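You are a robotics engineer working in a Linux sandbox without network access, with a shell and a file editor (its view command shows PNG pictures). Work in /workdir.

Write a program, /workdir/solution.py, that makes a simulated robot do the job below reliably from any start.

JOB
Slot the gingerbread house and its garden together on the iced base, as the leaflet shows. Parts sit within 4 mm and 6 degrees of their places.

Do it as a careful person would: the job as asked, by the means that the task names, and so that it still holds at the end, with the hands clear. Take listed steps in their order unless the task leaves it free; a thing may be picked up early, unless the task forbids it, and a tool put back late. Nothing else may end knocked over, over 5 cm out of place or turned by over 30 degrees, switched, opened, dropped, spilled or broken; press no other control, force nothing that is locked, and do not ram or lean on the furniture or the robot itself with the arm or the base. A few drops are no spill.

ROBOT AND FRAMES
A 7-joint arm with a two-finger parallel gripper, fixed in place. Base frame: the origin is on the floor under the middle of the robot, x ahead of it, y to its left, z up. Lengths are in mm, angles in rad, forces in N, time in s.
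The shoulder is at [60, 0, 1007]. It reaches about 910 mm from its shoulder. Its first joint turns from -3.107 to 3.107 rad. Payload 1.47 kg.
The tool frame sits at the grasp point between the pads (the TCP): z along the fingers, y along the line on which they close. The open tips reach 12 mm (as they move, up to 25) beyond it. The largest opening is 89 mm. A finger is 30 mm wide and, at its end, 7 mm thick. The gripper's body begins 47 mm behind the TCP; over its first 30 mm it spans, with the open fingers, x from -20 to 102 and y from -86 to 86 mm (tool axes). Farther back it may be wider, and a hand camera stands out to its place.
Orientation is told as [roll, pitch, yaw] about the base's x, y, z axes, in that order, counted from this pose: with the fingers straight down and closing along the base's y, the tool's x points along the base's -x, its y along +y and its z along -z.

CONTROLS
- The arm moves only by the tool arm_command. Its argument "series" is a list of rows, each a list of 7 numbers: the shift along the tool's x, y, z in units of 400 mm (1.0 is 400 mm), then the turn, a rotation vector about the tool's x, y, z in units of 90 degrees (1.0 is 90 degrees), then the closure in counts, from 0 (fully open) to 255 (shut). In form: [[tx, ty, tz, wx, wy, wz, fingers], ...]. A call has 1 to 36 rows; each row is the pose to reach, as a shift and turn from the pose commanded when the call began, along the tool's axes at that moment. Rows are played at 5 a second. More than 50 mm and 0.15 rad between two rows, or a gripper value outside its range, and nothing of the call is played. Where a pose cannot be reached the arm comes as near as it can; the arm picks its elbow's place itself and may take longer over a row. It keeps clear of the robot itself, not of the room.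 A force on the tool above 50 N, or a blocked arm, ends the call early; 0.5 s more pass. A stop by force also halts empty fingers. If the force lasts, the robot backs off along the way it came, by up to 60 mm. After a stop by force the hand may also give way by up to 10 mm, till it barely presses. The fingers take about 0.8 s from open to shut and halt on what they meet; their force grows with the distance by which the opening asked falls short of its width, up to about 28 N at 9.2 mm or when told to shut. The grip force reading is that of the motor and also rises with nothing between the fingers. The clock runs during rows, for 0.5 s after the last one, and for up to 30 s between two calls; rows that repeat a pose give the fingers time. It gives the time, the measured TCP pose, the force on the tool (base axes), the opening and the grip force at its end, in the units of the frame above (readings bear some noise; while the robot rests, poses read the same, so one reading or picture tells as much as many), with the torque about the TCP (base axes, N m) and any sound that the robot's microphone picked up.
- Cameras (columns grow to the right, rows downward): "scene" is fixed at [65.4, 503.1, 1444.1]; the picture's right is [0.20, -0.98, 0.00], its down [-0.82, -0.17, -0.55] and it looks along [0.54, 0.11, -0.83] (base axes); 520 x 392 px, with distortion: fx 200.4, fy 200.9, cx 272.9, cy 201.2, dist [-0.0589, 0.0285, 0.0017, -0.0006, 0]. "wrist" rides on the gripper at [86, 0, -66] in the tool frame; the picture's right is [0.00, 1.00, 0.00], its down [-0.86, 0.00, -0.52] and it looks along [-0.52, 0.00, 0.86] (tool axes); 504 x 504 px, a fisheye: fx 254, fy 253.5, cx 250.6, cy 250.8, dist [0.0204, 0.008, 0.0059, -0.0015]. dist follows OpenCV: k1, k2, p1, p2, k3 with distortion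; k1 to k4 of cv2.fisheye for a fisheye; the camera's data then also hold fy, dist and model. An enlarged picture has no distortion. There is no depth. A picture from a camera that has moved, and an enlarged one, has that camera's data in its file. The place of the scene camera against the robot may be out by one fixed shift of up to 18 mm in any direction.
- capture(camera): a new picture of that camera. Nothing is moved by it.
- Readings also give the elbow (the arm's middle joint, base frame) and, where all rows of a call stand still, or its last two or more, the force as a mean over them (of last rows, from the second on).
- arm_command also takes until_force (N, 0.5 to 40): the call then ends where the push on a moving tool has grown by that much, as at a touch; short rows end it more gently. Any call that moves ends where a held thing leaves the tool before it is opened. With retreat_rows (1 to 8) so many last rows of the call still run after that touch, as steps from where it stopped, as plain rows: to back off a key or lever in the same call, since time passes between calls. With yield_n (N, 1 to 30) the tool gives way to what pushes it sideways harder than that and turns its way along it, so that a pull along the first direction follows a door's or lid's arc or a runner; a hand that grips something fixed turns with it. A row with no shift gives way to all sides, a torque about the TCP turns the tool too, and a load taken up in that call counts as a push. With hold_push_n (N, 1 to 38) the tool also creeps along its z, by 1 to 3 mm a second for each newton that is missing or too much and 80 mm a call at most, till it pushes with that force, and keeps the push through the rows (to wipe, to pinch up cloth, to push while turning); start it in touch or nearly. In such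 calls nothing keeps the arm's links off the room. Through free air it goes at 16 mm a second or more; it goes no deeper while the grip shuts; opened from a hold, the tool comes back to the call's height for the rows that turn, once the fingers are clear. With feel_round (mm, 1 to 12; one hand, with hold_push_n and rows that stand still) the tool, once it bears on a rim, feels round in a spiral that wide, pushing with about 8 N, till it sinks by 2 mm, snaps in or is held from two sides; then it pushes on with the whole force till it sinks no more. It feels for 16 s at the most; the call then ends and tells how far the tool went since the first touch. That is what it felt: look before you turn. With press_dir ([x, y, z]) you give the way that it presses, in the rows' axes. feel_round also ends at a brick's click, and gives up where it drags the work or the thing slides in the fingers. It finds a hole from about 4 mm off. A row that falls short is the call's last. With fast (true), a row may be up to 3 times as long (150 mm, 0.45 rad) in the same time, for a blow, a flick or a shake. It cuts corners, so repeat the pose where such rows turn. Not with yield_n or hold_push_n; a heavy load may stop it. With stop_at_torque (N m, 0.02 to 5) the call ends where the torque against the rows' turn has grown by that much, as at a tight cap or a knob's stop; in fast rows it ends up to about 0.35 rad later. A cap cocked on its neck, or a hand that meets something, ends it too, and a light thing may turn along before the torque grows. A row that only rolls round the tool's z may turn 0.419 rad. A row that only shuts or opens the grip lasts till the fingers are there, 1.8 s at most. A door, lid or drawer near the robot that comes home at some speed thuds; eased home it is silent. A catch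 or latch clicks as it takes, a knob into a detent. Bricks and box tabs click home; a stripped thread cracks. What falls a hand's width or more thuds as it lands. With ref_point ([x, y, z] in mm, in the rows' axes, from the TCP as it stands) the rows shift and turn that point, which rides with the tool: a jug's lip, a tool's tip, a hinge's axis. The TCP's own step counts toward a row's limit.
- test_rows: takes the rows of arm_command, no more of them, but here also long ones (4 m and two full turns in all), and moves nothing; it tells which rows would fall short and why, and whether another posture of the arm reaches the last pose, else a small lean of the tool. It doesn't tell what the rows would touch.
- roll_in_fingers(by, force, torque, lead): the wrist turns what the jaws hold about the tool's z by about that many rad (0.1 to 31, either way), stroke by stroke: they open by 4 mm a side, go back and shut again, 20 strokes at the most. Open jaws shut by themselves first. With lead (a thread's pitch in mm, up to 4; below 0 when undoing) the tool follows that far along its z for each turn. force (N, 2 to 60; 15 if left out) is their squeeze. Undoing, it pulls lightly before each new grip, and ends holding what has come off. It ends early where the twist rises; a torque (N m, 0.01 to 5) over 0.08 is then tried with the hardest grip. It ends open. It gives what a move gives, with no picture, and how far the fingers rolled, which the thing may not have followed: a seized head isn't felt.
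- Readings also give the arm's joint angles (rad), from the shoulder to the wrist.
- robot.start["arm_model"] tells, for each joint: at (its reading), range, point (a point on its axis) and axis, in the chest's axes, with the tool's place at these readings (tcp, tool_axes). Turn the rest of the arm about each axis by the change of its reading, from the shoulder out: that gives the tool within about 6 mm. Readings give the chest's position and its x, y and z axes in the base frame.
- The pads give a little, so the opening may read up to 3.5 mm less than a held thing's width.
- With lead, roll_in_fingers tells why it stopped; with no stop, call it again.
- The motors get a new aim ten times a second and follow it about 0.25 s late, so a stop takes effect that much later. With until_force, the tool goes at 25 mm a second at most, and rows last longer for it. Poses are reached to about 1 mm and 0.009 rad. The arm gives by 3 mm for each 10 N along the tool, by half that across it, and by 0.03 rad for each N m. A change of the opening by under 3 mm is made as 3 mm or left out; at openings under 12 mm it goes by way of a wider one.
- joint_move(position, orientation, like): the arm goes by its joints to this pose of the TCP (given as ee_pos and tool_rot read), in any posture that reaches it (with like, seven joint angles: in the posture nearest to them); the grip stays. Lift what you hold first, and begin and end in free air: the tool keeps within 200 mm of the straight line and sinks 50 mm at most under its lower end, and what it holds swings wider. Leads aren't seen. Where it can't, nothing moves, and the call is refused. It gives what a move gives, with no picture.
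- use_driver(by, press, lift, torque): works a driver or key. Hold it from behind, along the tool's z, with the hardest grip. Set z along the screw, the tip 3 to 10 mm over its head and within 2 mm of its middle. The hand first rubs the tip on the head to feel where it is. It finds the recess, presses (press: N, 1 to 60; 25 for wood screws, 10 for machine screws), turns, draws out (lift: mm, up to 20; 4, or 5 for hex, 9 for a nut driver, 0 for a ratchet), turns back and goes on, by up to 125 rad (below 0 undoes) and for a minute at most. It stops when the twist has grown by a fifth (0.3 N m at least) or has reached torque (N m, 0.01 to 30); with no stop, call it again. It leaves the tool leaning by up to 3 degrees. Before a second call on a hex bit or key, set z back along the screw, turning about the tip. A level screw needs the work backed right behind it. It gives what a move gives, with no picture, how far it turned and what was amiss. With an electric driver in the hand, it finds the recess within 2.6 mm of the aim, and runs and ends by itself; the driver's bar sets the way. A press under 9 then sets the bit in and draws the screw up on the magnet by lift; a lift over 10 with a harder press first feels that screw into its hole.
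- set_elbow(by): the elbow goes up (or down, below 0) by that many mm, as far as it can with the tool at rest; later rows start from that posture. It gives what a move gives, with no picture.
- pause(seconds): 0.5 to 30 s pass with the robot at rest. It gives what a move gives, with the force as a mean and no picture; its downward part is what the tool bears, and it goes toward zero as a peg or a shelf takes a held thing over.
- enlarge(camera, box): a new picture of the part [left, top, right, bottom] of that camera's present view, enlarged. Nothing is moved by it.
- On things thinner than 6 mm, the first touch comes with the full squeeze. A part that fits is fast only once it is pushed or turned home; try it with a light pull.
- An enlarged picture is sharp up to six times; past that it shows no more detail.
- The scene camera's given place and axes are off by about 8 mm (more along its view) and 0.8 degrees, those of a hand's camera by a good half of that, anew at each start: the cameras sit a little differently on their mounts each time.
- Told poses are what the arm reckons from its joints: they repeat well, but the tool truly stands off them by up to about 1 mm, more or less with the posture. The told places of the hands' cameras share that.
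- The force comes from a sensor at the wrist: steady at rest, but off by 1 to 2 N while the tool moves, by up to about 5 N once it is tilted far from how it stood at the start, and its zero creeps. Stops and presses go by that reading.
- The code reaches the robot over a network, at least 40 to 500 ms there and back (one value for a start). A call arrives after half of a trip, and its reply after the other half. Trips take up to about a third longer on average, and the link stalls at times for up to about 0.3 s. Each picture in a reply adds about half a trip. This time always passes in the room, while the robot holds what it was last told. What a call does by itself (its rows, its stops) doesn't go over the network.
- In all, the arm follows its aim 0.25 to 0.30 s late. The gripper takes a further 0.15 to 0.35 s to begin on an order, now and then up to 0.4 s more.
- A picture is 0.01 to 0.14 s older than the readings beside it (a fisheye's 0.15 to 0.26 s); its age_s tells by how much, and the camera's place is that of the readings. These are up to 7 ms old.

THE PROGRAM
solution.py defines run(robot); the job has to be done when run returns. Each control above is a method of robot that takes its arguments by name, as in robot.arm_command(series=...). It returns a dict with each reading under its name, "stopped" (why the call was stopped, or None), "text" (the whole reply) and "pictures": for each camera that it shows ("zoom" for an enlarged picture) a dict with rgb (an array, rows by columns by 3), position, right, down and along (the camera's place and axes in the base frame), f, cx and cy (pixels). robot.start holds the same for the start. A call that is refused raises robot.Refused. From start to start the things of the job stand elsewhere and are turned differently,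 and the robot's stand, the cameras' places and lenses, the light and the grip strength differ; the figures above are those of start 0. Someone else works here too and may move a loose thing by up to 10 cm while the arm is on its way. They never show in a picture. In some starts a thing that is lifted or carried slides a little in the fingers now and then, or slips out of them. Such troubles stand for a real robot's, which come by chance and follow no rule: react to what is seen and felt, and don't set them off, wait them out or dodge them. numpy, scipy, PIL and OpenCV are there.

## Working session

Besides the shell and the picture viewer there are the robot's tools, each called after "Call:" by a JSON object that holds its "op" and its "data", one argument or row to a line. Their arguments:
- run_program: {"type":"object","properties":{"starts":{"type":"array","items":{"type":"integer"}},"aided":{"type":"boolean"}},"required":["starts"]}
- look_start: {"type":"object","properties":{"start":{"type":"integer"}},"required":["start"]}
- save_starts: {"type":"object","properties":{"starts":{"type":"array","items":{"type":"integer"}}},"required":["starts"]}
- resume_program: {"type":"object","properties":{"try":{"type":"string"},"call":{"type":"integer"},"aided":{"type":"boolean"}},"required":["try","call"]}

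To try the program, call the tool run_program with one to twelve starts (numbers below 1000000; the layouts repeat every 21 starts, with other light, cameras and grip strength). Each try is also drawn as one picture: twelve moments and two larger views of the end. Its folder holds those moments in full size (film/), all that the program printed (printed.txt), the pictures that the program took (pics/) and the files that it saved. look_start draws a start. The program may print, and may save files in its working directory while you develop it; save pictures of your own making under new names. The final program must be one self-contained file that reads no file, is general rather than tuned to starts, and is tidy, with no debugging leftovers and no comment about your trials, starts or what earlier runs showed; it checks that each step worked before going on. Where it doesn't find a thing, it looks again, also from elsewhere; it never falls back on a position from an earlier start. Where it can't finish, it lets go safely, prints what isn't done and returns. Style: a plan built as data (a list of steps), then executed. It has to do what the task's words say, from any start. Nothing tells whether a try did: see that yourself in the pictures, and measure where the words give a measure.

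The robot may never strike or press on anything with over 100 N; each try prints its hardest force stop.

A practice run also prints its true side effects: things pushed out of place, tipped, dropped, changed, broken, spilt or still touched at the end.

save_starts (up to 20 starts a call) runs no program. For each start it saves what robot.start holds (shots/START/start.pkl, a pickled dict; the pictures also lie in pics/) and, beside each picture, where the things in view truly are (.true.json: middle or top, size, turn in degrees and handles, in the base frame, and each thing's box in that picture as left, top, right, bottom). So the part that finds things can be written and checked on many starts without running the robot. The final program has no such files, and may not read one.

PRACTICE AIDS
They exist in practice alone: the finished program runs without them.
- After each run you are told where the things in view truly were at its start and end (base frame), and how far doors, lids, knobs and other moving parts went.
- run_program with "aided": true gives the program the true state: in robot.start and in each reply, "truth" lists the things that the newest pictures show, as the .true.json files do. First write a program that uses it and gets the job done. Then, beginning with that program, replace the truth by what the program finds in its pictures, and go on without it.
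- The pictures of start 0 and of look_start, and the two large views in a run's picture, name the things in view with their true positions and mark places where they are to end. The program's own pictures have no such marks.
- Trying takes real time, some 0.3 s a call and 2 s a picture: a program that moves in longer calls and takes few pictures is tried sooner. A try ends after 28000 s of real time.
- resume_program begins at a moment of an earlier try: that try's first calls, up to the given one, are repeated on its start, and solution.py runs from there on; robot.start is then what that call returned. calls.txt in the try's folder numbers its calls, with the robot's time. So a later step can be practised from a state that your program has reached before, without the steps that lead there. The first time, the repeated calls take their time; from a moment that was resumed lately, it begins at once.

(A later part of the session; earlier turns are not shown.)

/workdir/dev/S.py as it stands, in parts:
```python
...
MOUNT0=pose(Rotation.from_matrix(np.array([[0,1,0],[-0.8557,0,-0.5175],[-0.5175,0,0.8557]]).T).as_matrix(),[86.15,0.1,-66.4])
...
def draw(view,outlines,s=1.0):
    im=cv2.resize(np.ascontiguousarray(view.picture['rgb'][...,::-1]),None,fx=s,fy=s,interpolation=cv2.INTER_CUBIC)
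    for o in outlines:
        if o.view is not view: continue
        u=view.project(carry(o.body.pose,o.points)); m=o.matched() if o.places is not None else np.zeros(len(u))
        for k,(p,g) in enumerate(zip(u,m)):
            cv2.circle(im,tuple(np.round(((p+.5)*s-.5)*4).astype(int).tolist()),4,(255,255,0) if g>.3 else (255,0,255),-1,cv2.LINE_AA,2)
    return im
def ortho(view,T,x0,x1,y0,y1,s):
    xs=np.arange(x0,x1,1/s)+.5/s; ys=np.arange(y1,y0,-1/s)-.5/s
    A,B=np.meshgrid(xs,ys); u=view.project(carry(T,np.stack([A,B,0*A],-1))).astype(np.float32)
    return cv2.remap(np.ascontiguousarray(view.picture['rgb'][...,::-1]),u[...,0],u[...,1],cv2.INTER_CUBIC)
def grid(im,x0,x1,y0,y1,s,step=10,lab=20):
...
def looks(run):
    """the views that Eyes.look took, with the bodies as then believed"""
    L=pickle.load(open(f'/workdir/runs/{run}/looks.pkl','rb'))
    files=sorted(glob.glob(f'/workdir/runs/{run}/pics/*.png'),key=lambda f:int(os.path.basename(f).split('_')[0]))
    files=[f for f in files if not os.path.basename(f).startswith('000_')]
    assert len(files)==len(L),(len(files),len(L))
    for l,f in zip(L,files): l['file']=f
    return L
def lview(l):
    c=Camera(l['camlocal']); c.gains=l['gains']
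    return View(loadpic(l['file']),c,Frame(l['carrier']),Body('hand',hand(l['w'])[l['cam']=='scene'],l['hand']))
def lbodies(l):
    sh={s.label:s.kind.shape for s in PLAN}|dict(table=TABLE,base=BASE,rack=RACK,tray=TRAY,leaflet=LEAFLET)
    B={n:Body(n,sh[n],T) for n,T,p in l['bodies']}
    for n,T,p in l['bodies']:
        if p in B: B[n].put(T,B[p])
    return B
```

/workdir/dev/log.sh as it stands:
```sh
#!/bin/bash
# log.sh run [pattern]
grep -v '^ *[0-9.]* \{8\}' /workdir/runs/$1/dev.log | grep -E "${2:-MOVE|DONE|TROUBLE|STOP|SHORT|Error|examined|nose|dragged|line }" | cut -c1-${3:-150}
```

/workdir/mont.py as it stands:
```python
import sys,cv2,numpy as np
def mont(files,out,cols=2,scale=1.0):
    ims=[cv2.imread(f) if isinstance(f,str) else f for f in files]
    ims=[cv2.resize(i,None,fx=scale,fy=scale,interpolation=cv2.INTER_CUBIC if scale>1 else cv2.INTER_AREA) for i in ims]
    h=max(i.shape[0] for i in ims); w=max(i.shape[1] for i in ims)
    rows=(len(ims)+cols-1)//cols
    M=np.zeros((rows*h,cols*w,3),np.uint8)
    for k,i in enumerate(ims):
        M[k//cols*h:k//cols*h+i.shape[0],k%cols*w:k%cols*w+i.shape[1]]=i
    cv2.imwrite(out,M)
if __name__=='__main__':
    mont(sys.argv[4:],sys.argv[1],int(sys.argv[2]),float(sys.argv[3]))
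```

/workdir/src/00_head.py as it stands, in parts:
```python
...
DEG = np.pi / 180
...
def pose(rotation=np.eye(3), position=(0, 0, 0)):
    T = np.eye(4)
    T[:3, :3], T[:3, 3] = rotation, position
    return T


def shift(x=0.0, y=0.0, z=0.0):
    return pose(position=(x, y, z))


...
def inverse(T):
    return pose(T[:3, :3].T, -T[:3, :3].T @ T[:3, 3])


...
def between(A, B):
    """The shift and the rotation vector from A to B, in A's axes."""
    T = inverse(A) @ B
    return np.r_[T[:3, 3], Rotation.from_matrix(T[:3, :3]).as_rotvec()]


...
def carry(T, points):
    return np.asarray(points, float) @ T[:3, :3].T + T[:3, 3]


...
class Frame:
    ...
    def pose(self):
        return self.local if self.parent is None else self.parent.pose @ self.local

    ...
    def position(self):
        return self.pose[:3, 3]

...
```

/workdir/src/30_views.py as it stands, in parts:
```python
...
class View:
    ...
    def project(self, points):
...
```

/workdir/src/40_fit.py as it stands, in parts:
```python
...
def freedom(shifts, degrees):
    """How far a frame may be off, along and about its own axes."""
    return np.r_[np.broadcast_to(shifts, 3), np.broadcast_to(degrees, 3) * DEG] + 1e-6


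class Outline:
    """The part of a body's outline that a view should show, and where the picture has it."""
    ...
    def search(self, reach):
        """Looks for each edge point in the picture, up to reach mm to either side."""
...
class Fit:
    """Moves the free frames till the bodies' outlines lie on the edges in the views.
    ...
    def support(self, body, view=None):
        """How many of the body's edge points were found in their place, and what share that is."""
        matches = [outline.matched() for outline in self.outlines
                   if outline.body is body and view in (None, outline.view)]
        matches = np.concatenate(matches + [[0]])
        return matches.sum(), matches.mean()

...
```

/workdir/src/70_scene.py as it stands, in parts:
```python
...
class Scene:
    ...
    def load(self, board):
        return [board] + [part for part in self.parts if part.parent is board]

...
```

View /workdir/v/b.png

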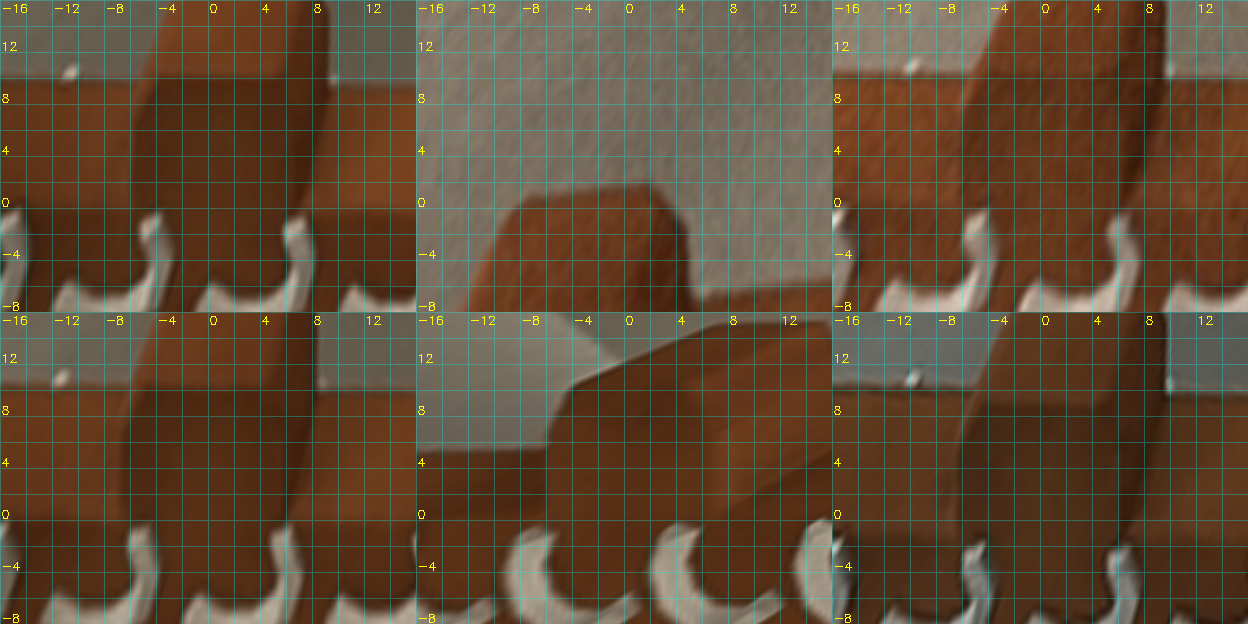

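```bash
cd /workdir; grep -l "left the tool" runs/*/dev.log runs/*/printed.txt 2>/dev/null; for r in runs/*; do [ -f $r/dev.log ] && echo "$r closed=$(grep -c ' closed ' $r/dev.log) drop=$(grep -c 'left the tool' $r/dev.log)"; done | tr '\n' ';'; echo; for s in 0 2; do echo == $s; dev/log.sh 016_start$s "MOVE|DONE|TROUBLE|left the|Error|examined|held|closed|guarded F" 150 | sed 's/ \+/ /g; s/\[ /[/g' | head -75; done
```

```text
runs/016_start0/dev.log
runs/006_start0/printed.txt
runs/012_start0 closed=0 drop=0;runs/012_start7 closed=0 drop=0;runs/013_start1 closed=0 drop=0;runs/013_start10 closed=0 drop=0;runs/013_start2 closed=0 drop=0;runs/013_start3 closed=0 drop=0;runs/013_start4 closed=0 drop=0;runs/013_start5 closed=0 drop=0;runs/013_start6 closed=0 drop=0;runs/013_start8 closed=0 drop=0;runs/014_start0 closed=0 drop=0;runs/014_start2 closed=0 drop=0;runs/014_start3 closed=0 drop=0;runs/014_start4 closed=0 drop=0;runs/014_start5 closed=1 drop=0;runs/014_start8 closed=0 drop=0;runs/015_start2 closed=6 drop=0;runs/015_start4 closed=0 drop=0;runs/015_start5 closed=11 drop=0;runs/015_start8 closed=0 drop=0;runs/016_start0 closed=12 drop=4;runs/016_start2 closed=5 drop=0;runs/016_start4 closed=11 drop=0;runs/016_start5 closed=11 drop=0;
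== 0
 78.8 MOVE left side wall
 102.8 closed 5.3 joints [0.91 0.6 0.27 1.71 0.01 0.78 -1.2 ]
 110.5 held [-2.83 1.6 28.52 0.19 1.66 0.05] IH [-1.6 0.2 2.7 -0. 1.7 -0. ] w 5.3 TRUE [0.1 -2.3 -3.1] yaw 0.4 tilt 0
 115.6 held [0.09 0.7 12.9 -0.33 -0.09 0. ] IH [-1.6 0.1 2.7 -0. 1.8 -0. ] w 5.3 TRUE [1. -2.6 -3.2] yaw 0.4 tilt 2
 124.0 guarded False [-0.36 0.41 8.5 0.23 -0.05 0.13] [-0.1, 0.3, 0.8]
 124.0 held [-0.33 0.99 5.21 0.38 -0.68 0.24] IH [-2. -0. -0.1 -0. 1. -0. ] w 5.3 TRUE [0.7 -2.2 0.8] yaw 0.2 tilt 2
 135.9 examined, missing [] [((2.4), (4.8))]
 135.9 examined TRUE [0.3 -1.6 0.5] yaw -0.2 tilt 5
 151.4 closed 5.3 joints [0.88 0.69 0. 1.55 0.03 0.99 0.18]
 155.1 held [-2.4 -0.37 25.11 0.32 0.49 0.18] IH [-1.7 -0.2 -0.7 -0. 0.5 -0. ] w 5.3 TRUE [1. -2.5 1.9] yaw 0.3 tilt 1
 158.8 held [0.35 0.74 14.38 -0.06 -0.06 0.26] IH [-0.9 -0.5 1.1 -0.1 0.4 0.1] w 5.3 TRUE [0.6 -1.1 -0.6] yaw 0.2 tilt 0
 179.3 examined, missing [] [((1.6), (0.4))]
 179.3 examined TRUE [0.2 -1.3 0.3] yaw -0.5 tilt 0
 179.3 DONE left side wall [-0.71 0.78 -1.4 0.38 0.13 -0.05]
 179.3 MOVE right side wall
 193.9 closed 5.3 joints [1.1 0.81 0.32 1.37 -0.11 0.89 -0.94]
 202.7 held [-1.81 1.06 27.34 0.36 0.22 -0.02] IH [-0.7 -0. 1.8 0. -0. 0. ] w 5.3 TRUE [-0.5 -2.2 -1.4] yaw 0.5 tilt 0
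 206.7 held [-0.99 0.44 11.12 -0.36 0.08 -0.03] IH [-1. -0.1 0.5 0. 0.1 0. ] w 5.3 TRUE [0.2 -1.7 -0.3] yaw 0.5 tilt 0
 227.1 examined, missing [] [((2.4), (0.7))]
 227.1 examined TRUE [-0.6 -1.3 1.3] yaw 0.5 tilt 0
 227.1 DONE right side wall [0.3 0.29 -2.41 0.02 -0.71 -0. ]
 227.1 MOVE door
 245.6 closed 5.9 joints [1.22 0.4 0.28 2.08 -0.17 0.67 -0.7 ]
 256.6 held [-0.02 0.78 25.82 0.06 0.07 -0.06] IH [0.2 -0.5 0.6 -0. -0.2 0. ] w 5.9 TRUE [1.5 0.5 -1.7] yaw 0.5 tilt 0
 260.3 held [-0.14 0.42 13.24 -0.23 0.29 -0.09] IH [0.2 0.4 0.6 0. -0.2 -0. ] w 5.9 TRUE [2.1 -1. -1.4] yaw 0.6 tilt 0
 268.7 guarded False [-0.01 -0.57 9.01 -0.06 -0.11 0.21] [-0.9, 0.2, -0.1]
 268.7 held [-0.56 -0.61 10.46 -0.18 -0.29 0.21] IH [0.4 -0.1 2.5 -0. -0.4 -0. ] w 5.9 TRUE [1.7 -0.4 -3.5] yaw 0.3 tilt 0
 271.9 held [-0.66 0.31 13.36 0.05 0.33 -0.29] IH [0.2 -0.3 2. -0. -0.3 0. ] w 5.9 TRUE [1.5 -0.1 -3.5] yaw -0.2 tilt 1
 278.9 guarded False [0.17 0.23 1.8 -0.06 -0.12 0. ] [-0.6, 0.0, 1.2]
 289.7 examined, missing [] [((1.1), (1.0))]
 289.7 examined TRUE [1.8 0.9 -0.2] yaw 0.3 tilt 0
 289.7 DONE door [-0.26 -0.38 -1.01 -0.95 -0.32 0.15]
 289.7 MOVE back gable
 303.6 closed 5.6 joints [1. 0.87 0.31 1.16 -0.27 1.16 -1. ]
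 314.3 held [-1.18 0.34 81.37 0.09 0.74 0.33] IH [-0.3 -0.2 2.8 -0.1 0.6 0.1] w 5.6 TRUE [1.8 -0.3 -2.6] yaw 0.1 tilt 1
 318.3 held [0.09 0.45 65.25 -0.11 0.19 -0.27] IH [-0.2 -0.3 1.2 -0.1 0.5 0.1] w 5.6 TRUE [1.7 0.1 -0.4] yaw -0.3 tilt 0
 329.7 held [0.02 0.29 12.06 -0.01 -0.1 0.03] IH [-0.1 -0.1 1. 0. 0.5 0. ] w 5.6 TRUE [1.9 0.4 -0.3] yaw 0.4 tilt 0
 332.9 guarded False [0.1 0.03 7.31 0.19 0.47 -0.07] [-1.0, 0.2, 1.7]
 332.9 held [-1.76 0.24 5.95 0.24 1.55 0.04] IH [-0.1 -0.1 0.1 0. 1.5 0. ] w 5.3 TRUE [2.4 -0.8 1.2] yaw 0.4 tilt 1
 345.0 examined, missing [] [((4.1), (4.1))]
 345.0 examined TRUE [2.1 0.4 0.9] yaw 0.5 tilt 4
 359.8 closed 5.3 joints [1.02 0.72 -0.25 1.46 0.1 1. 1.67]
 366.1 held [-0.35 0.36 82.57 -0.17 -0.12 0.23] IH [-0.8 -0.1 3. -0. -0.5 0. ] w 5.3 TRUE [2. -0.5 -2.6] yaw 0.2 tilt 0
 371.4 held [-0.88 0.14 66. 0.29 0.02 0.21] IH [-0.8 -0.3 3.1 0.1 -0.8 0. ] w 5.3 TRUE [2.2 -0. -3.4] yaw 0.2 tilt 0
 382.7 held [-1.68 -0.5 12.22 -0.21 0.41 -0.16] IH [-1. -0.6 2.7 -0.2 -0.4 0. ] w 5.3 TRUE [2.6 0.2 -2.5] yaw -0.4 tilt 0
 392.3 guarded False [0.3 -0.53 2. -0.03 -0.1 0.05] [-1.0, 0.1, 1.0]
 403.0 examined, missing [] [((1.1), (2.1))]
 403.0 examined TRUE [2.4 0.4 0.3] yaw 0.6 tilt 0
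 403.0 DONE back gable [-1.67 -1.39 -0.97 -1.03 1.85 -0.17]
 403.0 MOVE front gable
 417.8 closed 5.3 joints [1.27 0.99 -0.02 1. 0.38 1.02 1.9 ]
 424.2 held [-0.66 1.56 81.94 0.37 0.76 0.49] IH [-0.3 -0.6 1.8 -0.1 -1.2 0.2] w 5.3 TRUE [-1.9 0.1 -1.9] yaw -0.0 tilt 0
 428.5 held [0.97 -0.24 66.8 -0.09 -0.17 -0.17] IH [-0.3 -0.3 2.2 -0. -1.2 0. ] w 5.3 TRUE [-2.3 0.1 -2.9] yaw -0.4 tilt 1
 440.0 held [1.14 -0.58 11.35 -0.19 -0.34 0.03] IH [-0.6 -0.1 0.9 0. -0.9 0. ] w 5.3 TRUE [-2.4 0.4 -1.6] yaw 0.4 tilt 1
 446.1 guarded False [0. 0.08 0.87 -0.07 0.32 0.06] [-1.0, 0.0, -0.1]
 456.9 examined, missing [] [((0.7), (0.3))]
 456.9 examined TRUE [-1.8 -0.2 0. ] yaw 0.2 tilt 0
 456.9 DONE front gable [0.12 0.13 -0.69 -0.06 -0.2 0.28]
 456.9 MOVE snowman
 480.8 closed 15.1 joints [0.13 1.01 -0.15 1.03 0.42 0.84 2.3 ]
 482.5 STOP stopped in row 5: the held thing left the tool; the commanded pose is [-0.1, 0.1, -0.2] w 0.0
 482.5 TROUBLE the snowman didn't come up
 522.2 TROUBLE the snowman isn't where it was
 529.7 examined, missing ['snowman'] [((604.8), (126.3))]
 529.7 examined 
 570.5 STOP stopped in row 1: the held thing left the tool; the commanded pose is [-0.5, 0.3, 0.4] w 0.0
 570.5 closed 0.0 joints [0.13 1.1 -0.14 0.89 0.14 0.79 -0.01]
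 574.3 TROUBLE the fingers missed the snowman
 583.8 examined, missing [] [((655.7), (103.0))]
 583.8 examined 
 595.6 closed 0.0 joints [0.15 1.14 -0.16 0.83 0.11 0.82 0.1 ]
 599.9 TROUBLE the fingers missed the snowman
 609.3 examined, missing [] [((658.4), (103.5))]
 609.3 examined 
 621.2 STOP stopped in row 1: the held thing left the tool; the commanded pose is [-0.2, 0.0, -0.8] w 0.0
== 2
 90.6 closed 5.3 joints [1.26 0.67 0.18 1.63 -0.13 0.86 2.32]
 101.5 MOVE left side wall
 114.4 closed 4.4 joints [1.04 0.64 0.23 1.7 0.25 0.62 2.02]
 121.8 held [-2.66 0.18 22.84 0.2 1.21 -0.31] IH [0.1 0.4 -1.6 -0. -1.5 0. ] w 4.4 TRUE [-0.2 1.5 1.8] yaw 0.2 tilt 0
 124.6 held [0.63 -0.24 13.67 0.52 0.29 0.14] IH [0.1 -0. -1.3 -0.1 -1.6 -0. ] w 4.4 TRUE [0.6 1.4 0.9] yaw -0.3 tilt 1
 132.4 guarded False [0.63 0.61 5.59 -0.03 0.04 0.06] [0.0, -0.1, -0.1]
 141.9 examined, missing [] [((2.5), (3.9))]
 141.9 examined TRUE [0.3 0.9 1.1] yaw -0.2 tilt 5
 141.9 DONE left side wall [1.75 -0.21 2.53 0.38 -3.84 0.18]
 141.9 MOVE right side wall
 160.3 closed 4.4 joints [1.37 0.93 0.01 1.19 0.32 0.79 2.19]
 167.9 held [-1.2 -0.53 17.14 0.28 0.06 -0.18] IH [1. 0.1 -7.6 -0.1 -0.5 0. ] w 4.4 TRUE [0.7 1.4 2.2] yaw 0.1 tilt 3
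 170.4 held [-0.42 -0.24 15.5 0.3 0.33 -0.19] IH [1.3 0.2 -5.9 -0.1 -0.9 -0. ] w 4.4 TRUE [0.7 1.6 1. ] yaw 0.1 tilt 3
 178.6 guarded False [0.43 0.84 4.57 0.14 -0.02 -0.03] [-0.5, -0.2, 0.6]
 188.5 examined, missing [] [((3.1), (5.0))]
 188.5 examined TRUE [0.8 1.1 2. ] yaw 0.1 tilt 5
 202.8 closed 4.4 joints [0.84 0.35 0.15 2.11 -0.13 0.61 0.25]
 206.2 held [-2.01 -0.42 26.18 0.06 -0.31 -0.11] IH [1.4 0.2 0.2 -0. 0.5 -0. ] w 4.4 TRUE [1.7 1. 0.3] yaw 0.0 tilt 0
 209.3 held [0.52 -0.62 12.41 0.08 -0.34 -0.07] IH [1.5 -0.3 0.2 -0. 0.4 0. ] w 4.4 TRUE [2.2 1.1 1.2] yaw -0.0 tilt 0
 213.5 guarded False [0.35 -0.13 7.99 -0.12 0.08 0.06] [-0.8, -0.2, 0.9]
 213.5 held [1.65 -1.3 9.19 -0.16 -1.78 -0.04] IH [1.3 0.3 1.6 0.1 2.2 -0. ] w 4.4 TRUE [1.8 1.8 -0.7] yaw -0.1 tilt 0
 216.0 held [0.2 -0.5 13.59 0.33 -0.74 0.04] IH [1.3 0.3 2. 0. 2.6 -0. ] w 4.4 TRUE [1.5 1.4 -1.2] yaw -0.1 tilt 2
 225.0 guarded False [-0.19 -0.26 2.62 -0.03 -0.06 0.09] [-0.7, 0.3, 1.1]
 234.7 examined, missing [] [((2.7), (1.0))]
 234.7 examined TRUE [0.5 0.7 2.4] yaw -0.8 tilt 0
 234.7 DONE right side wall [-0.93 -0.14 -2.63 -0.41 0.64 0.67]
 234.7 MOVE door
 250.7 closed 5.9 joints [1.19 0.69 0.5 1.68 -0.39 0.88 -0.29]
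 260.5 held [-2.47 0.45 22.21 0.05 0.5 0.06] IH [-0.9 -0.4 -2.2 -0. 0.5 0. ] w 5.9 TRUE [2.4 -0.7 2.2] yaw -0.2 tilt 0
 263.4 held [-0.21 0.42 13.72 -0.36 -0.17 -0.41] IH [-0.9 0. -2.2 0. 0.5 0. ] w 5.9 TRUE [1.9 -1. 1.5] yaw 0.3 tilt 1
 280.6 examined, missing [] [((2.4), (1.7))]
 280.6 examined TRUE [0.4 -1.1 1.7] yaw -0.5 tilt 0
 280.6 DONE door [0.62 1.71 -2.15 1.62 -0.32 0.57]
 280.6 MOVE back gable
 290.6 guarded False None [-0.7, 0.9, 0.6]
 293.5 TROUBLE the fingers met something at the back gable
 302.1 examined, missing ['back gable'] [((299.6), (15.3))]
 302.1 examined TRUE [-1.1 -6.3 0.8] yaw 0.2 tilt 7
 379.0 TROUBLE the arm didn't get through
 380.9 TROUBLE the arm didn't get through
 382.8 TROUBLE the arm didn't get through
 384.8 TROUBLE the arm didn't get through
 386.7 TROUBLE the arm didn't get through
 388.6 TROUBLE the arm didn't get through
 390.6 TROUBLE the arm didn't get through
 392.6 TROUBLE the arm didn't get through
 394.5 TROUBLE the arm didn't get through
 396.4 TROUBLE the arm didn't get through
 398.4 TROUBLE the arm didn't get through
 400.3 TROUBLE the arm didn't get through
 472.7 TROUBLE the arm didn't get through
 510.8 TROUBLE the back gable isn't to be seen
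 564.8 TROUBLE the arm didn't get through
 599.5 TROUBLE the arm didn't get through
 601.4 TROUBLE the arm didn't get through
 603.3 TROUBLE the arm didn't get through
 605.3 TROUBLE the arm didn't get through
 607.3 TROUBLE the arm didn't get through
 609.3 TROUBLE the arm didn't get through
 611.2 TROUBLE the arm didn't get through
 613.2 TROUBLE the arm didn't get through
 615.1 TROUBLE the arm didn't get through
 617.1 TROUBLE the arm didn't get through
 619.0 TROUBLE the arm didn't get through
 621.0 TROUBLE the arm didn't get through
 689.5 TROUBLE the arm didn't get through
 745.4 TROUBLE the back gable isn't to be seen
 783.9 TROUBLE the arm didn't get through
 835.9 TROUBLE the arm didn't get through
 837.8 TROUBLE the arm didn't get through
 839.8 TROUBLE the arm didn't get through
 841.7 TROUBLE the arm didn't get through
 843.7 TROUBLE the arm didn't get through
 845.7 TROUBLE the arm didn't get through
 847.7 TROUBLE the arm didn't get through
```

```bash
cd /workdir; grep -A3 -E "^ *(136.1|215.1|115.4|118.2) +fit" runs/016_start4/dev.log | cut -c1-200; python3 - <<'E'
exec(open('dev/S.py').read())
L=looks('016_start4')
sel=[(k,l) for k,l in enumerate(L) if 128<l['t']<137]
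B=lbodies(L[sel[-1][0]+1]); w=B['left side wall']
ims=[]
for k,l in sel:
    v=lview(l); o=Outline(v,w,list(B.values())); o.search(0.7)
    u=v.project(carry(w.pose,w.shape.points)); a=np.maximum(u.min(0)-25,0); s=640/(u.max(0)-a+25).max()
    im=draw(v,[o],s); x,y=(a*s).astype(int); im=im[y:y+640,x:x+640]; ims.append(np.pad(im,((0,640-im.shape[0]),(0,640-im.shape[1]),(0,0))))
cv2.imwrite('v/a.png',np.hstack(ims))
E
```

```text
 115.4   fit019 0.6s base 2407/0.99 left_side_wall 267/0.64
 115.4         Camera [-0.15 -0.32 -0.5   0.   -0.   -0.  ] 
 115.4         base [-0.2   0.01  0.17  0.06  0.06 -0.04] 
 115.4         Hold [-1.37  0.04  0.04 -0.08 -0.05 -0.02] IH [-1.37  0.04  0.04 -0.08 -0.05 -0.02] sd [0.16 0.09 0.17 0.1  0.2  0.1 ]
--
 118.2   fit020 0.2s base 915/0.99 left_side_wall 128/0.88
 118.2         base [-0.03  0.01 -0.02 -0.   -0.01  0.02] 
 118.2         Hold [-0.05  0.11 -0.76  0.08  0.07 -0.05] IH [-1.41  0.14 -0.72 -0.    0.02 -0.07] sd [0.44 0.09 0.99 0.11 0.85 0.1 ]
 118.2   held [ 0.83  1.07 12.44  0.01 -0.17  0.33] IH [-1.4  0.1 -0.7 -0.   0.  -0.1] w 5.3 TRUE [ 0.1 -0.9 -1.1] yaw 0.4 tilt 0
--
 136.1   fit021 0.5s base 2229/0.86 left_side_wall 308/0.86
 136.1         left side wall [ 0.12 -0.08 -5.67  0.36  0.32  0.16] 
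 136.1         base [-0.71 -0.07 -0.15 -0.12  0.04  0.04] 
 136.1   examined, missing [] [((5.7), (0.5))]
--
 215.1   fit033 0.5s base 2324/0.97 left_side_wall 258/0.90
 215.1         left side wall [ 0.51  0.72 -5.21 -0.16  0.07  0.1 ] 
 215.1         base [ 0.28  0.32 -0.38  0.05 -0.02 -0.03] 
 215.1   examined, missing [] [((5.3), (0.2))]
```

View /workdir/v/a.png

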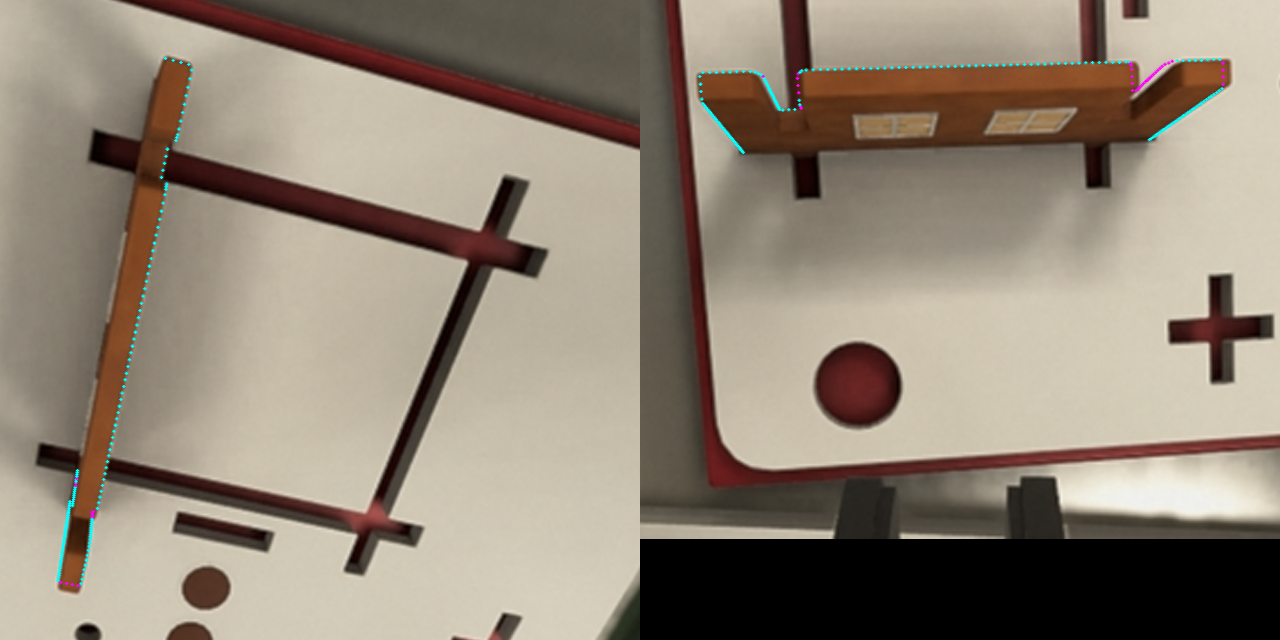

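```bash
cd /workdir; cat > /tmp/bias.py <<'E'
exec(open('dev/S.py').read())
for run in ('016_start0','016_start4','016_start2','016_start5'):
    L=looks(run); prev=None
    print(run,'table',lbodies(L[30])['table'].position[2], 'mount',between(MOUNT0,L[30]['camlocal'] if L[30]['cam']=='wrist' else L[31]['camlocal'])*np.r_[1,1,1,[57.3]*3])
    for k,l in enumerate(L):
        held=[n for n,T,p in l['bodies'] if p=='held']
        if held and not prev and 'roof' not in held[0] and 'snow' not in held[0]:
            res=[]
            for sel in ([0],[1],[0,1]):
                B=lbodies(l); part=B[held[0]]; base=B['base']; views=[lview(L[k+j]) for j in sel]
                T0=inverse(base.pose)@part.pose
                free={part:freedom((1.3,0.4,4),(0.15,2,0.15)),base:freedom((5,5,1.5),(0.15,0.15,1.5))}
                for v in views:
                    if v.picture is not None and v.carrier.local is L[k+1]['carrier']: free[v.camera]=freedom(1.5,0.02)
                P0=part.pose; B0=base.pose
                f=Fit(views,[base,part],free,list(B.values()),8)
                d=between(P0,part.pose); db=between(B0,base.pose)
                res.append('x%5.1f y%5.1f z%5.1f p%5.1f bz%5.1f s%.2f'%(d[0],d[1],d[2],d[4]/DEG,db[2],f.support(part)[1]))
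            print('%4d %-16s'%(l['t'],held[0]),' | '.join(res))
        prev=held
E
python3 /tmp/bias.py
```

```text
016_start0 table 741.1373278017776 mount [ 2.16  5.02 -6.35  0.4   0.3  -0.05]
 110 left side wall   x -0.5 y -0.1 z -0.4 p -1.3 bz  0.5 s0.60 | x -1.0 y -0.0 z  2.8 p -0.2 bz -0.0 s0.73 | x -1.6 y  0.1 z  2.4 p  0.2 bz  0.5 s0.54
 155 left side wall   x  1.7 y -0.5 z -1.6 p  1.2 bz -0.2 s0.93 | x -0.4 y -0.1 z  0.7 p  0.6 bz  0.3 s0.87 | x -1.8 y -0.2 z -0.9 p  0.4 bz -0.3 s0.84
 202 right side wall  x -0.3 y -0.1 z -0.2 p -0.7 bz  0.0 s0.89 | x -1.3 y  0.2 z -2.4 p -0.2 bz  0.2 s0.84 | x -0.7 y -0.0 z  1.8 p -0.1 bz  0.0 s0.65
 256 door             x  0.2 y -0.5 z  1.2 p  0.1 bz  0.3 s0.73 | x  0.1 y -0.0 z -0.1 p  0.0 bz  0.1 s0.33 | x  0.3 y -0.4 z  0.3 p  0.1 bz  0.3 s0.55
 314 back gable       x -0.4 y -0.4 z  0.6 p  1.0 bz  0.8 s0.92 | x -1.1 y -0.1 z -1.3 p  0.4 bz  0.7 s0.91 | x -1.0 y -0.3 z  2.9 p  0.5 bz  0.8 s0.81
 366 back gable       x  0.1 y -0.2 z -2.9 p  0.5 bz -0.3 s0.98 | x -0.4 y -0.0 z  1.5 p -0.6 bz -0.2 s0.70 | x -0.4 y -0.1 z  3.1 p -0.6 bz -0.4 s0.74
 424 front gable      x  0.1 y  0.7 z -0.5 p -1.7 bz  0.2 s0.95 | x  0.3 y  0.1 z -1.4 p  1.1 bz  0.5 s0.82 | x -0.2 y  0.6 z  1.9 p  0.9 bz  0.1 s0.71
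016_start4 table 741.5041915785438 mount [ 3.18  6.08 -4.93  0.55 -0.19  0.02]
 115 left side wall   x -0.9 y  0.0 z -2.9 p  2.0 bz  0.2 s0.80 | x  1.2 y  0.1 z -1.3 p  0.3 bz -0.4 s0.84 | x  2.3 y  0.0 z  0.1 p  0.2 bz  0.2 s0.68
 151 left side wall   x  1.3 y -0.5 z  1.3 p -0.4 bz -0.2 s0.94 | x  1.8 y -0.0 z  4.5 p -0.8 bz -0.5 s0.70 | x  2.3 y -0.7 z  4.8 p -0.8 bz -0.3 s0.74
 193 left side wall   x -0.1 y -0.0 z -3.2 p  0.6 bz -0.1 s0.93 | x  1.8 y  0.0 z  2.4 p  0.3 bz -0.3 s0.84 | x  3.1 y -0.1 z  2.5 p  0.2 bz -0.1 s0.63
 231 left side wall   x  0.6 y -0.2 z -0.8 p  1.0 bz -0.3 s0.94 | x  2.1 y  0.1 z  3.5 p  0.5 bz -0.5 s0.90 | x  3.4 y -0.2 z  4.3 p  0.2 bz -0.4 s0.72
 281 right side wall  x  0.0 y -0.6 z  1.2 p -0.2 bz -0.2 s0.92 | x  0.5 y  0.2 z  0.3 p -0.1 bz -0.3 s0.96 | x  0.6 y -0.6 z  2.4 p -0.4 bz -0.2 s0.77
 329 door             x  0.3 y  0.7 z  1.7 p  0.1 bz  0.2 s0.77 | x  0.6 y  0.1 z  0.8 p  0.4 bz -0.5 s0.79 | x  0.8 y  0.7 z  0.9 p  0.3 bz  0.2 s0.80
 381 back gable       x -0.2 y  0.7 z  0.6 p  0.5 bz  0.2 s0.85 | x  1.4 y -0.1 z -0.6 p  0.6 bz -0.5 s0.75 | x  0.2 y  0.6 z  2.4 p  0.4 bz  0.1 s0.62
 430 front gable      x  0.6 y -0.4 z  0.4 p  0.6 bz  0.2 s0.85 | x -0.1 y  0.0 z  0.4 p -0.1 bz -0.5 s0.58 | x  0.2 y -0.3 z  0.5 p  1.1 bz  0.2 s0.78
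016_start2 table 740.3755325347846 mount [-1.89 -1.86  1.11 -0.09 -0.22  0.65]
 121 left side wall   x -0.2 y -0.3 z  0.2 p -0.6 bz -0.0 s0.58 | x -1.0 y -0.1 z -2.2 p  0.3 bz  2.0 s0.88 | x  0.5 y -0.3 z  0.8 p -0.4 bz  0.0 s0.59
 167 right side wall  x  0.1 y -0.1 z -6.0 p -1.0 bz  0.2 s0.56 | x -0.1 y  0.1 z -2.2 p  0.3 bz  0.6 s0.71 | x -0.3 y -0.1 z -5.4 p -1.8 bz  0.2 s0.58
 206 right side wall  x  0.1 y -0.1 z  0.3 p  0.1 bz -0.2 s0.57 | x -0.3 y -0.0 z  1.5 p -0.2 bz  1.8 s0.89 | x -1.2 y -0.1 z  0.3 p -0.7 bz -0.1 s0.64
 260 door             x -0.2 y  0.1 z -2.5 p -0.3 bz  0.7 s0.50 | x -0.1 y  0.0 z  0.2 p -0.0 bz  2.0 s0.29 | x -0.8 y  0.1 z -2.0 p -0.5 bz  0.8 s0.36
016_start5 table 740.7808986708652 mount [-4.55  1.09 -3.59  0.09  0.14 -0.2 ]
  94 left side wall   x -0.3 y  0.7 z -2.9 p -1.6 bz  0.3 s0.93 | x  0.4 y -0.1 z -4.1 p -1.0 bz  0.8 s0.79 | x  0.3 y  0.7 z -0.7 p -1.3 bz  0.3 s0.75
 138 right side wall  x -0.0 y  0.8 z -1.5 p  0.2 bz  0.3 s0.81 | x -0.1 y  0.0 z -1.6 p -1.2 bz  0.1 s0.61 | x  0.1 y  0.8 z -1.6 p -1.3 bz  0.3 s0.68
 180 door             x -0.0 y -0.2 z -0.1 p -0.0 bz  0.2 s0.73 | x -0.3 y  0.0 z  1.6 p -0.2 bz -0.1 s0.59 | x -0.8 y -0.3 z  1.5 p -0.6 bz  0.3 s0.72
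 223 back gable       x -0.0 y -0.7 z  0.2 p  0.1 bz  0.0 s0.91 | x -0.7 y -0.0 z -0.8 p -0.4 bz  0.5 s0.70 | x  0.1 y -0.7 z  0.3 p -0.1 bz -0.0 s0.67
 324 back gable       x -0.0 y -0.2 z -4.9 p  1.9 bz  0.0 s0.93 | x -0.6 y  0.0 z  1.5 p -0.6 bz -0.1 s0.60 | x -1.0 y -0.2 z  1.1 p -1.1 bz -0.0 s0.70
 386 back gable       x  0.3 y -0.9 z  2.3 p  0.2 bz -0.1 s0.84 | x -1.1 y -0.1 z  1.2 p -0.5 bz  0.2 s0.68 | x  0.2 y -0.8 z  2.4 p -0.1 bz -0.2 s0.66
 436 front gable      x -0.7 y  0.1 z  1.0 p -0.6 bz  0.1 s0.75 | x  0.7 y  0.0 z  0.3 p  0.4 bz  0.2 s0.88 | x -0.1 y  0.2 z  0.9 p  0.3 bz  0.1 s0.64
```

```bash
cd /workdir; cat > /tmp/r.py <<'E'
exec(open('dev/S.py').read())
ims=[]
for run,t in (('016_start4',524.3),('016_start4',556.9)):
    L=looks(run); k=min([k for k,l in enumerate(L) if l['cam']=='wrist'],key=lambda k:abs(L[k]['t']-t))
    v=lview(L[k]); B=lbodies(L[k]); r=B['left roof panel']
    f=Fit([v],[r],{r:freedom(2,2)},list(B.values()),3); print(f.support(r))
    for y in (40,-40):
        ims.append(grid(ortho(v,r.pose@shift(0,y,6),-12,12,-9,9,24),-12,12,-9,9,24,1,4))
cv2.imwrite('v/a.png',np.vstack([np.hstack(ims[:2]),np.hstack(ims[2:])]))
E
python3 /tmp/r.py; grep -n "^34[0-9] \|^33[6-9] " runs/016_start4/calls.txt; python3 -c "
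import pickle;s=pickle.load(open('shots/4/start.pkl','rb'));print(s.keys());print(s['text'][:900])"
```

```text
(np.float64(304.19893768348953), np.float64(0.9162618604924383))
(np.float64(69.3780307145278), np.float64(0.31971442725588844))
336:336 570.5 s enlarge
337:337 570.7 s enlarge
338:338 573.4 s arm_command
339:339 573.5 s enlarge
340:340 573.6 s enlarge
341:341 576.1 s arm_command
342:342 578.4 s arm_command
343:343 578.4 s enlarge
344:344 578.5 s enlarge
345:345 581.2 s arm_command
346:346 581.3 s enlarge
347:347 581.4 s enlarge
348:348 583.9 s arm_command
349:349 586.4 s arm_command
dict_keys(['stopped', 'text', 't', 'ee_pos', 'tool_rot', 'ft_force', 'ft_torque', 'gripper_width', 'grip_force', 'joint angles', 'elbow', 'chest position', 'chest axes', 'pictures', 'arm_model'])
t: 0.0
ee_pos: [281.6, 231.3, 1001.6]
tool_rot: [0.0, 0.0, 0.0]
ft_force: [0.0, 0.0, 0.0]
ft_torque: [0.0, 0.0, 0.0]
gripper_width: 88.8
grip_force: 0.1
joint angles: [0.791, -0.538, 0.014, 2.436, 0.009, 1.241, -2.342]
elbow: [-14.1, -73.8, 1286.1]
chest position: [-0.0, 0.0, 1006.9]
chest axes: [[1.0, -0.0002, 0.0], [0.0002, 1.0, 0.0], [0.0, 0.0, 1.0]]
```

View /workdir/v/a.png

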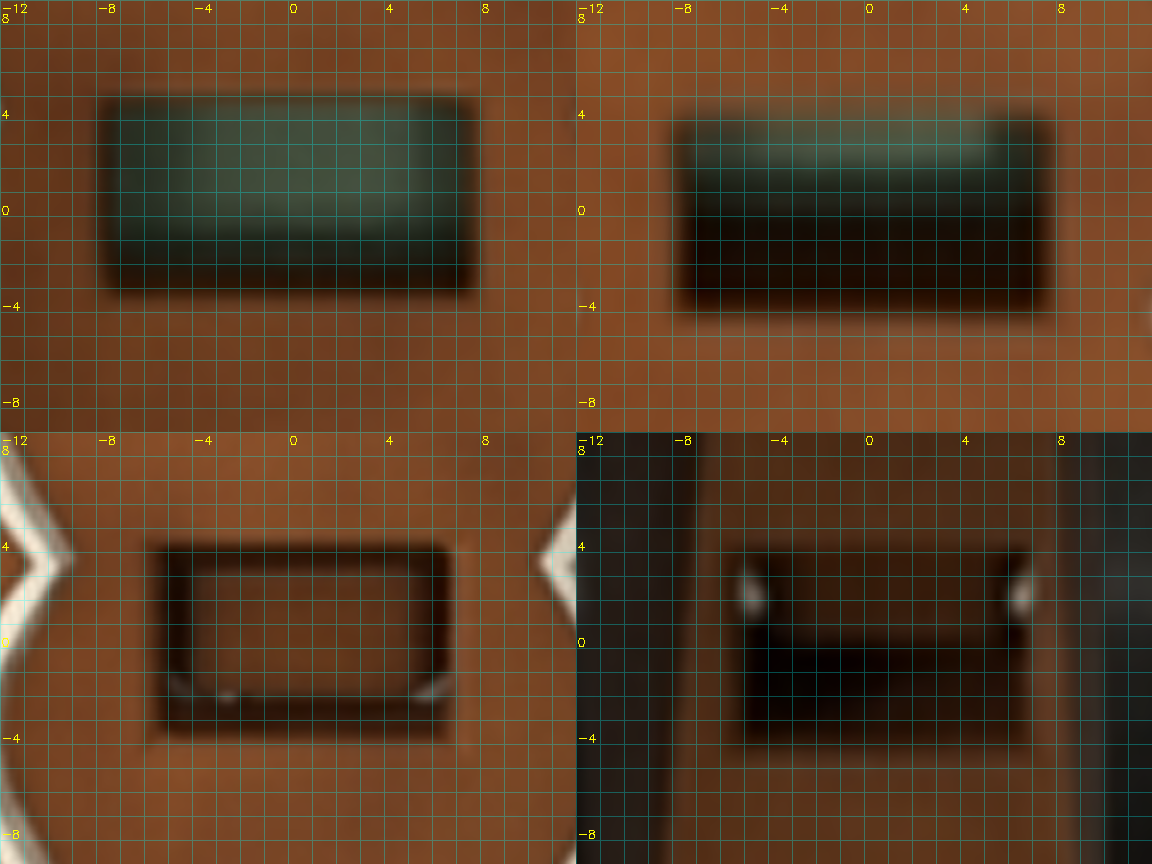

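```bash
cd /workdir; cat > /tmp/r.py <<'E'
exec(open('dev/S.py').read())
ims=[]
for run,t in (('016_start4',524.3),('016_start4',540.1),('016_start5',690.8)):
    L=looks(run); k=min([k for k,l in enumerate(L) if l['cam']=='wrist'],key=lambda k:abs(L[k]['t']-t))
    v=lview(L[k]); B=lbodies(L[k]); r=B['left roof panel']
    ims.append(grid(ortho(v,r.pose@shift(0,0,6),-52,52,-70,70,4),-52,52,-70,70,4,10,20))
top=np.hstack(ims); ims=[]
for run,t,name in (('016_start2',109.1,'left side wall'),('016_start2',141.9,'left side wall'),('016_start2',234.7,'right side wall'),('016_start4',262.5,'left side wall')):
    L=looks(run); ks=[k for k,l in enumerate(L) if l['cam']=='wrist' and t-8<l['t']<t+.1]
    B=lbodies(L[ks[-1]+1]); r=B[name]
    k=min(ks,key=lambda k:abs(carry(inverse(r.pose),lview(L[k]).pose[:3,3])[1]))
    v=lview(L[k]); Fit([v],[r],{r:freedom(2,2)},list(B.values()),3)
    ims.append(grid(ortho(v,r.pose@shift(0,0,62),-62,62,-6,6,10),-62,62,-6,6,10,2,10))
bot=np.vstack(ims); bot=np.pad(bot,((0,0),(0,top.shape[1]-bot.shape[1]),(0,0)))
cv2.imwrite('v/a.png',np.vstack([top,bot]))
E
python3 /tmp/r.py
```

```text
(no output)
```

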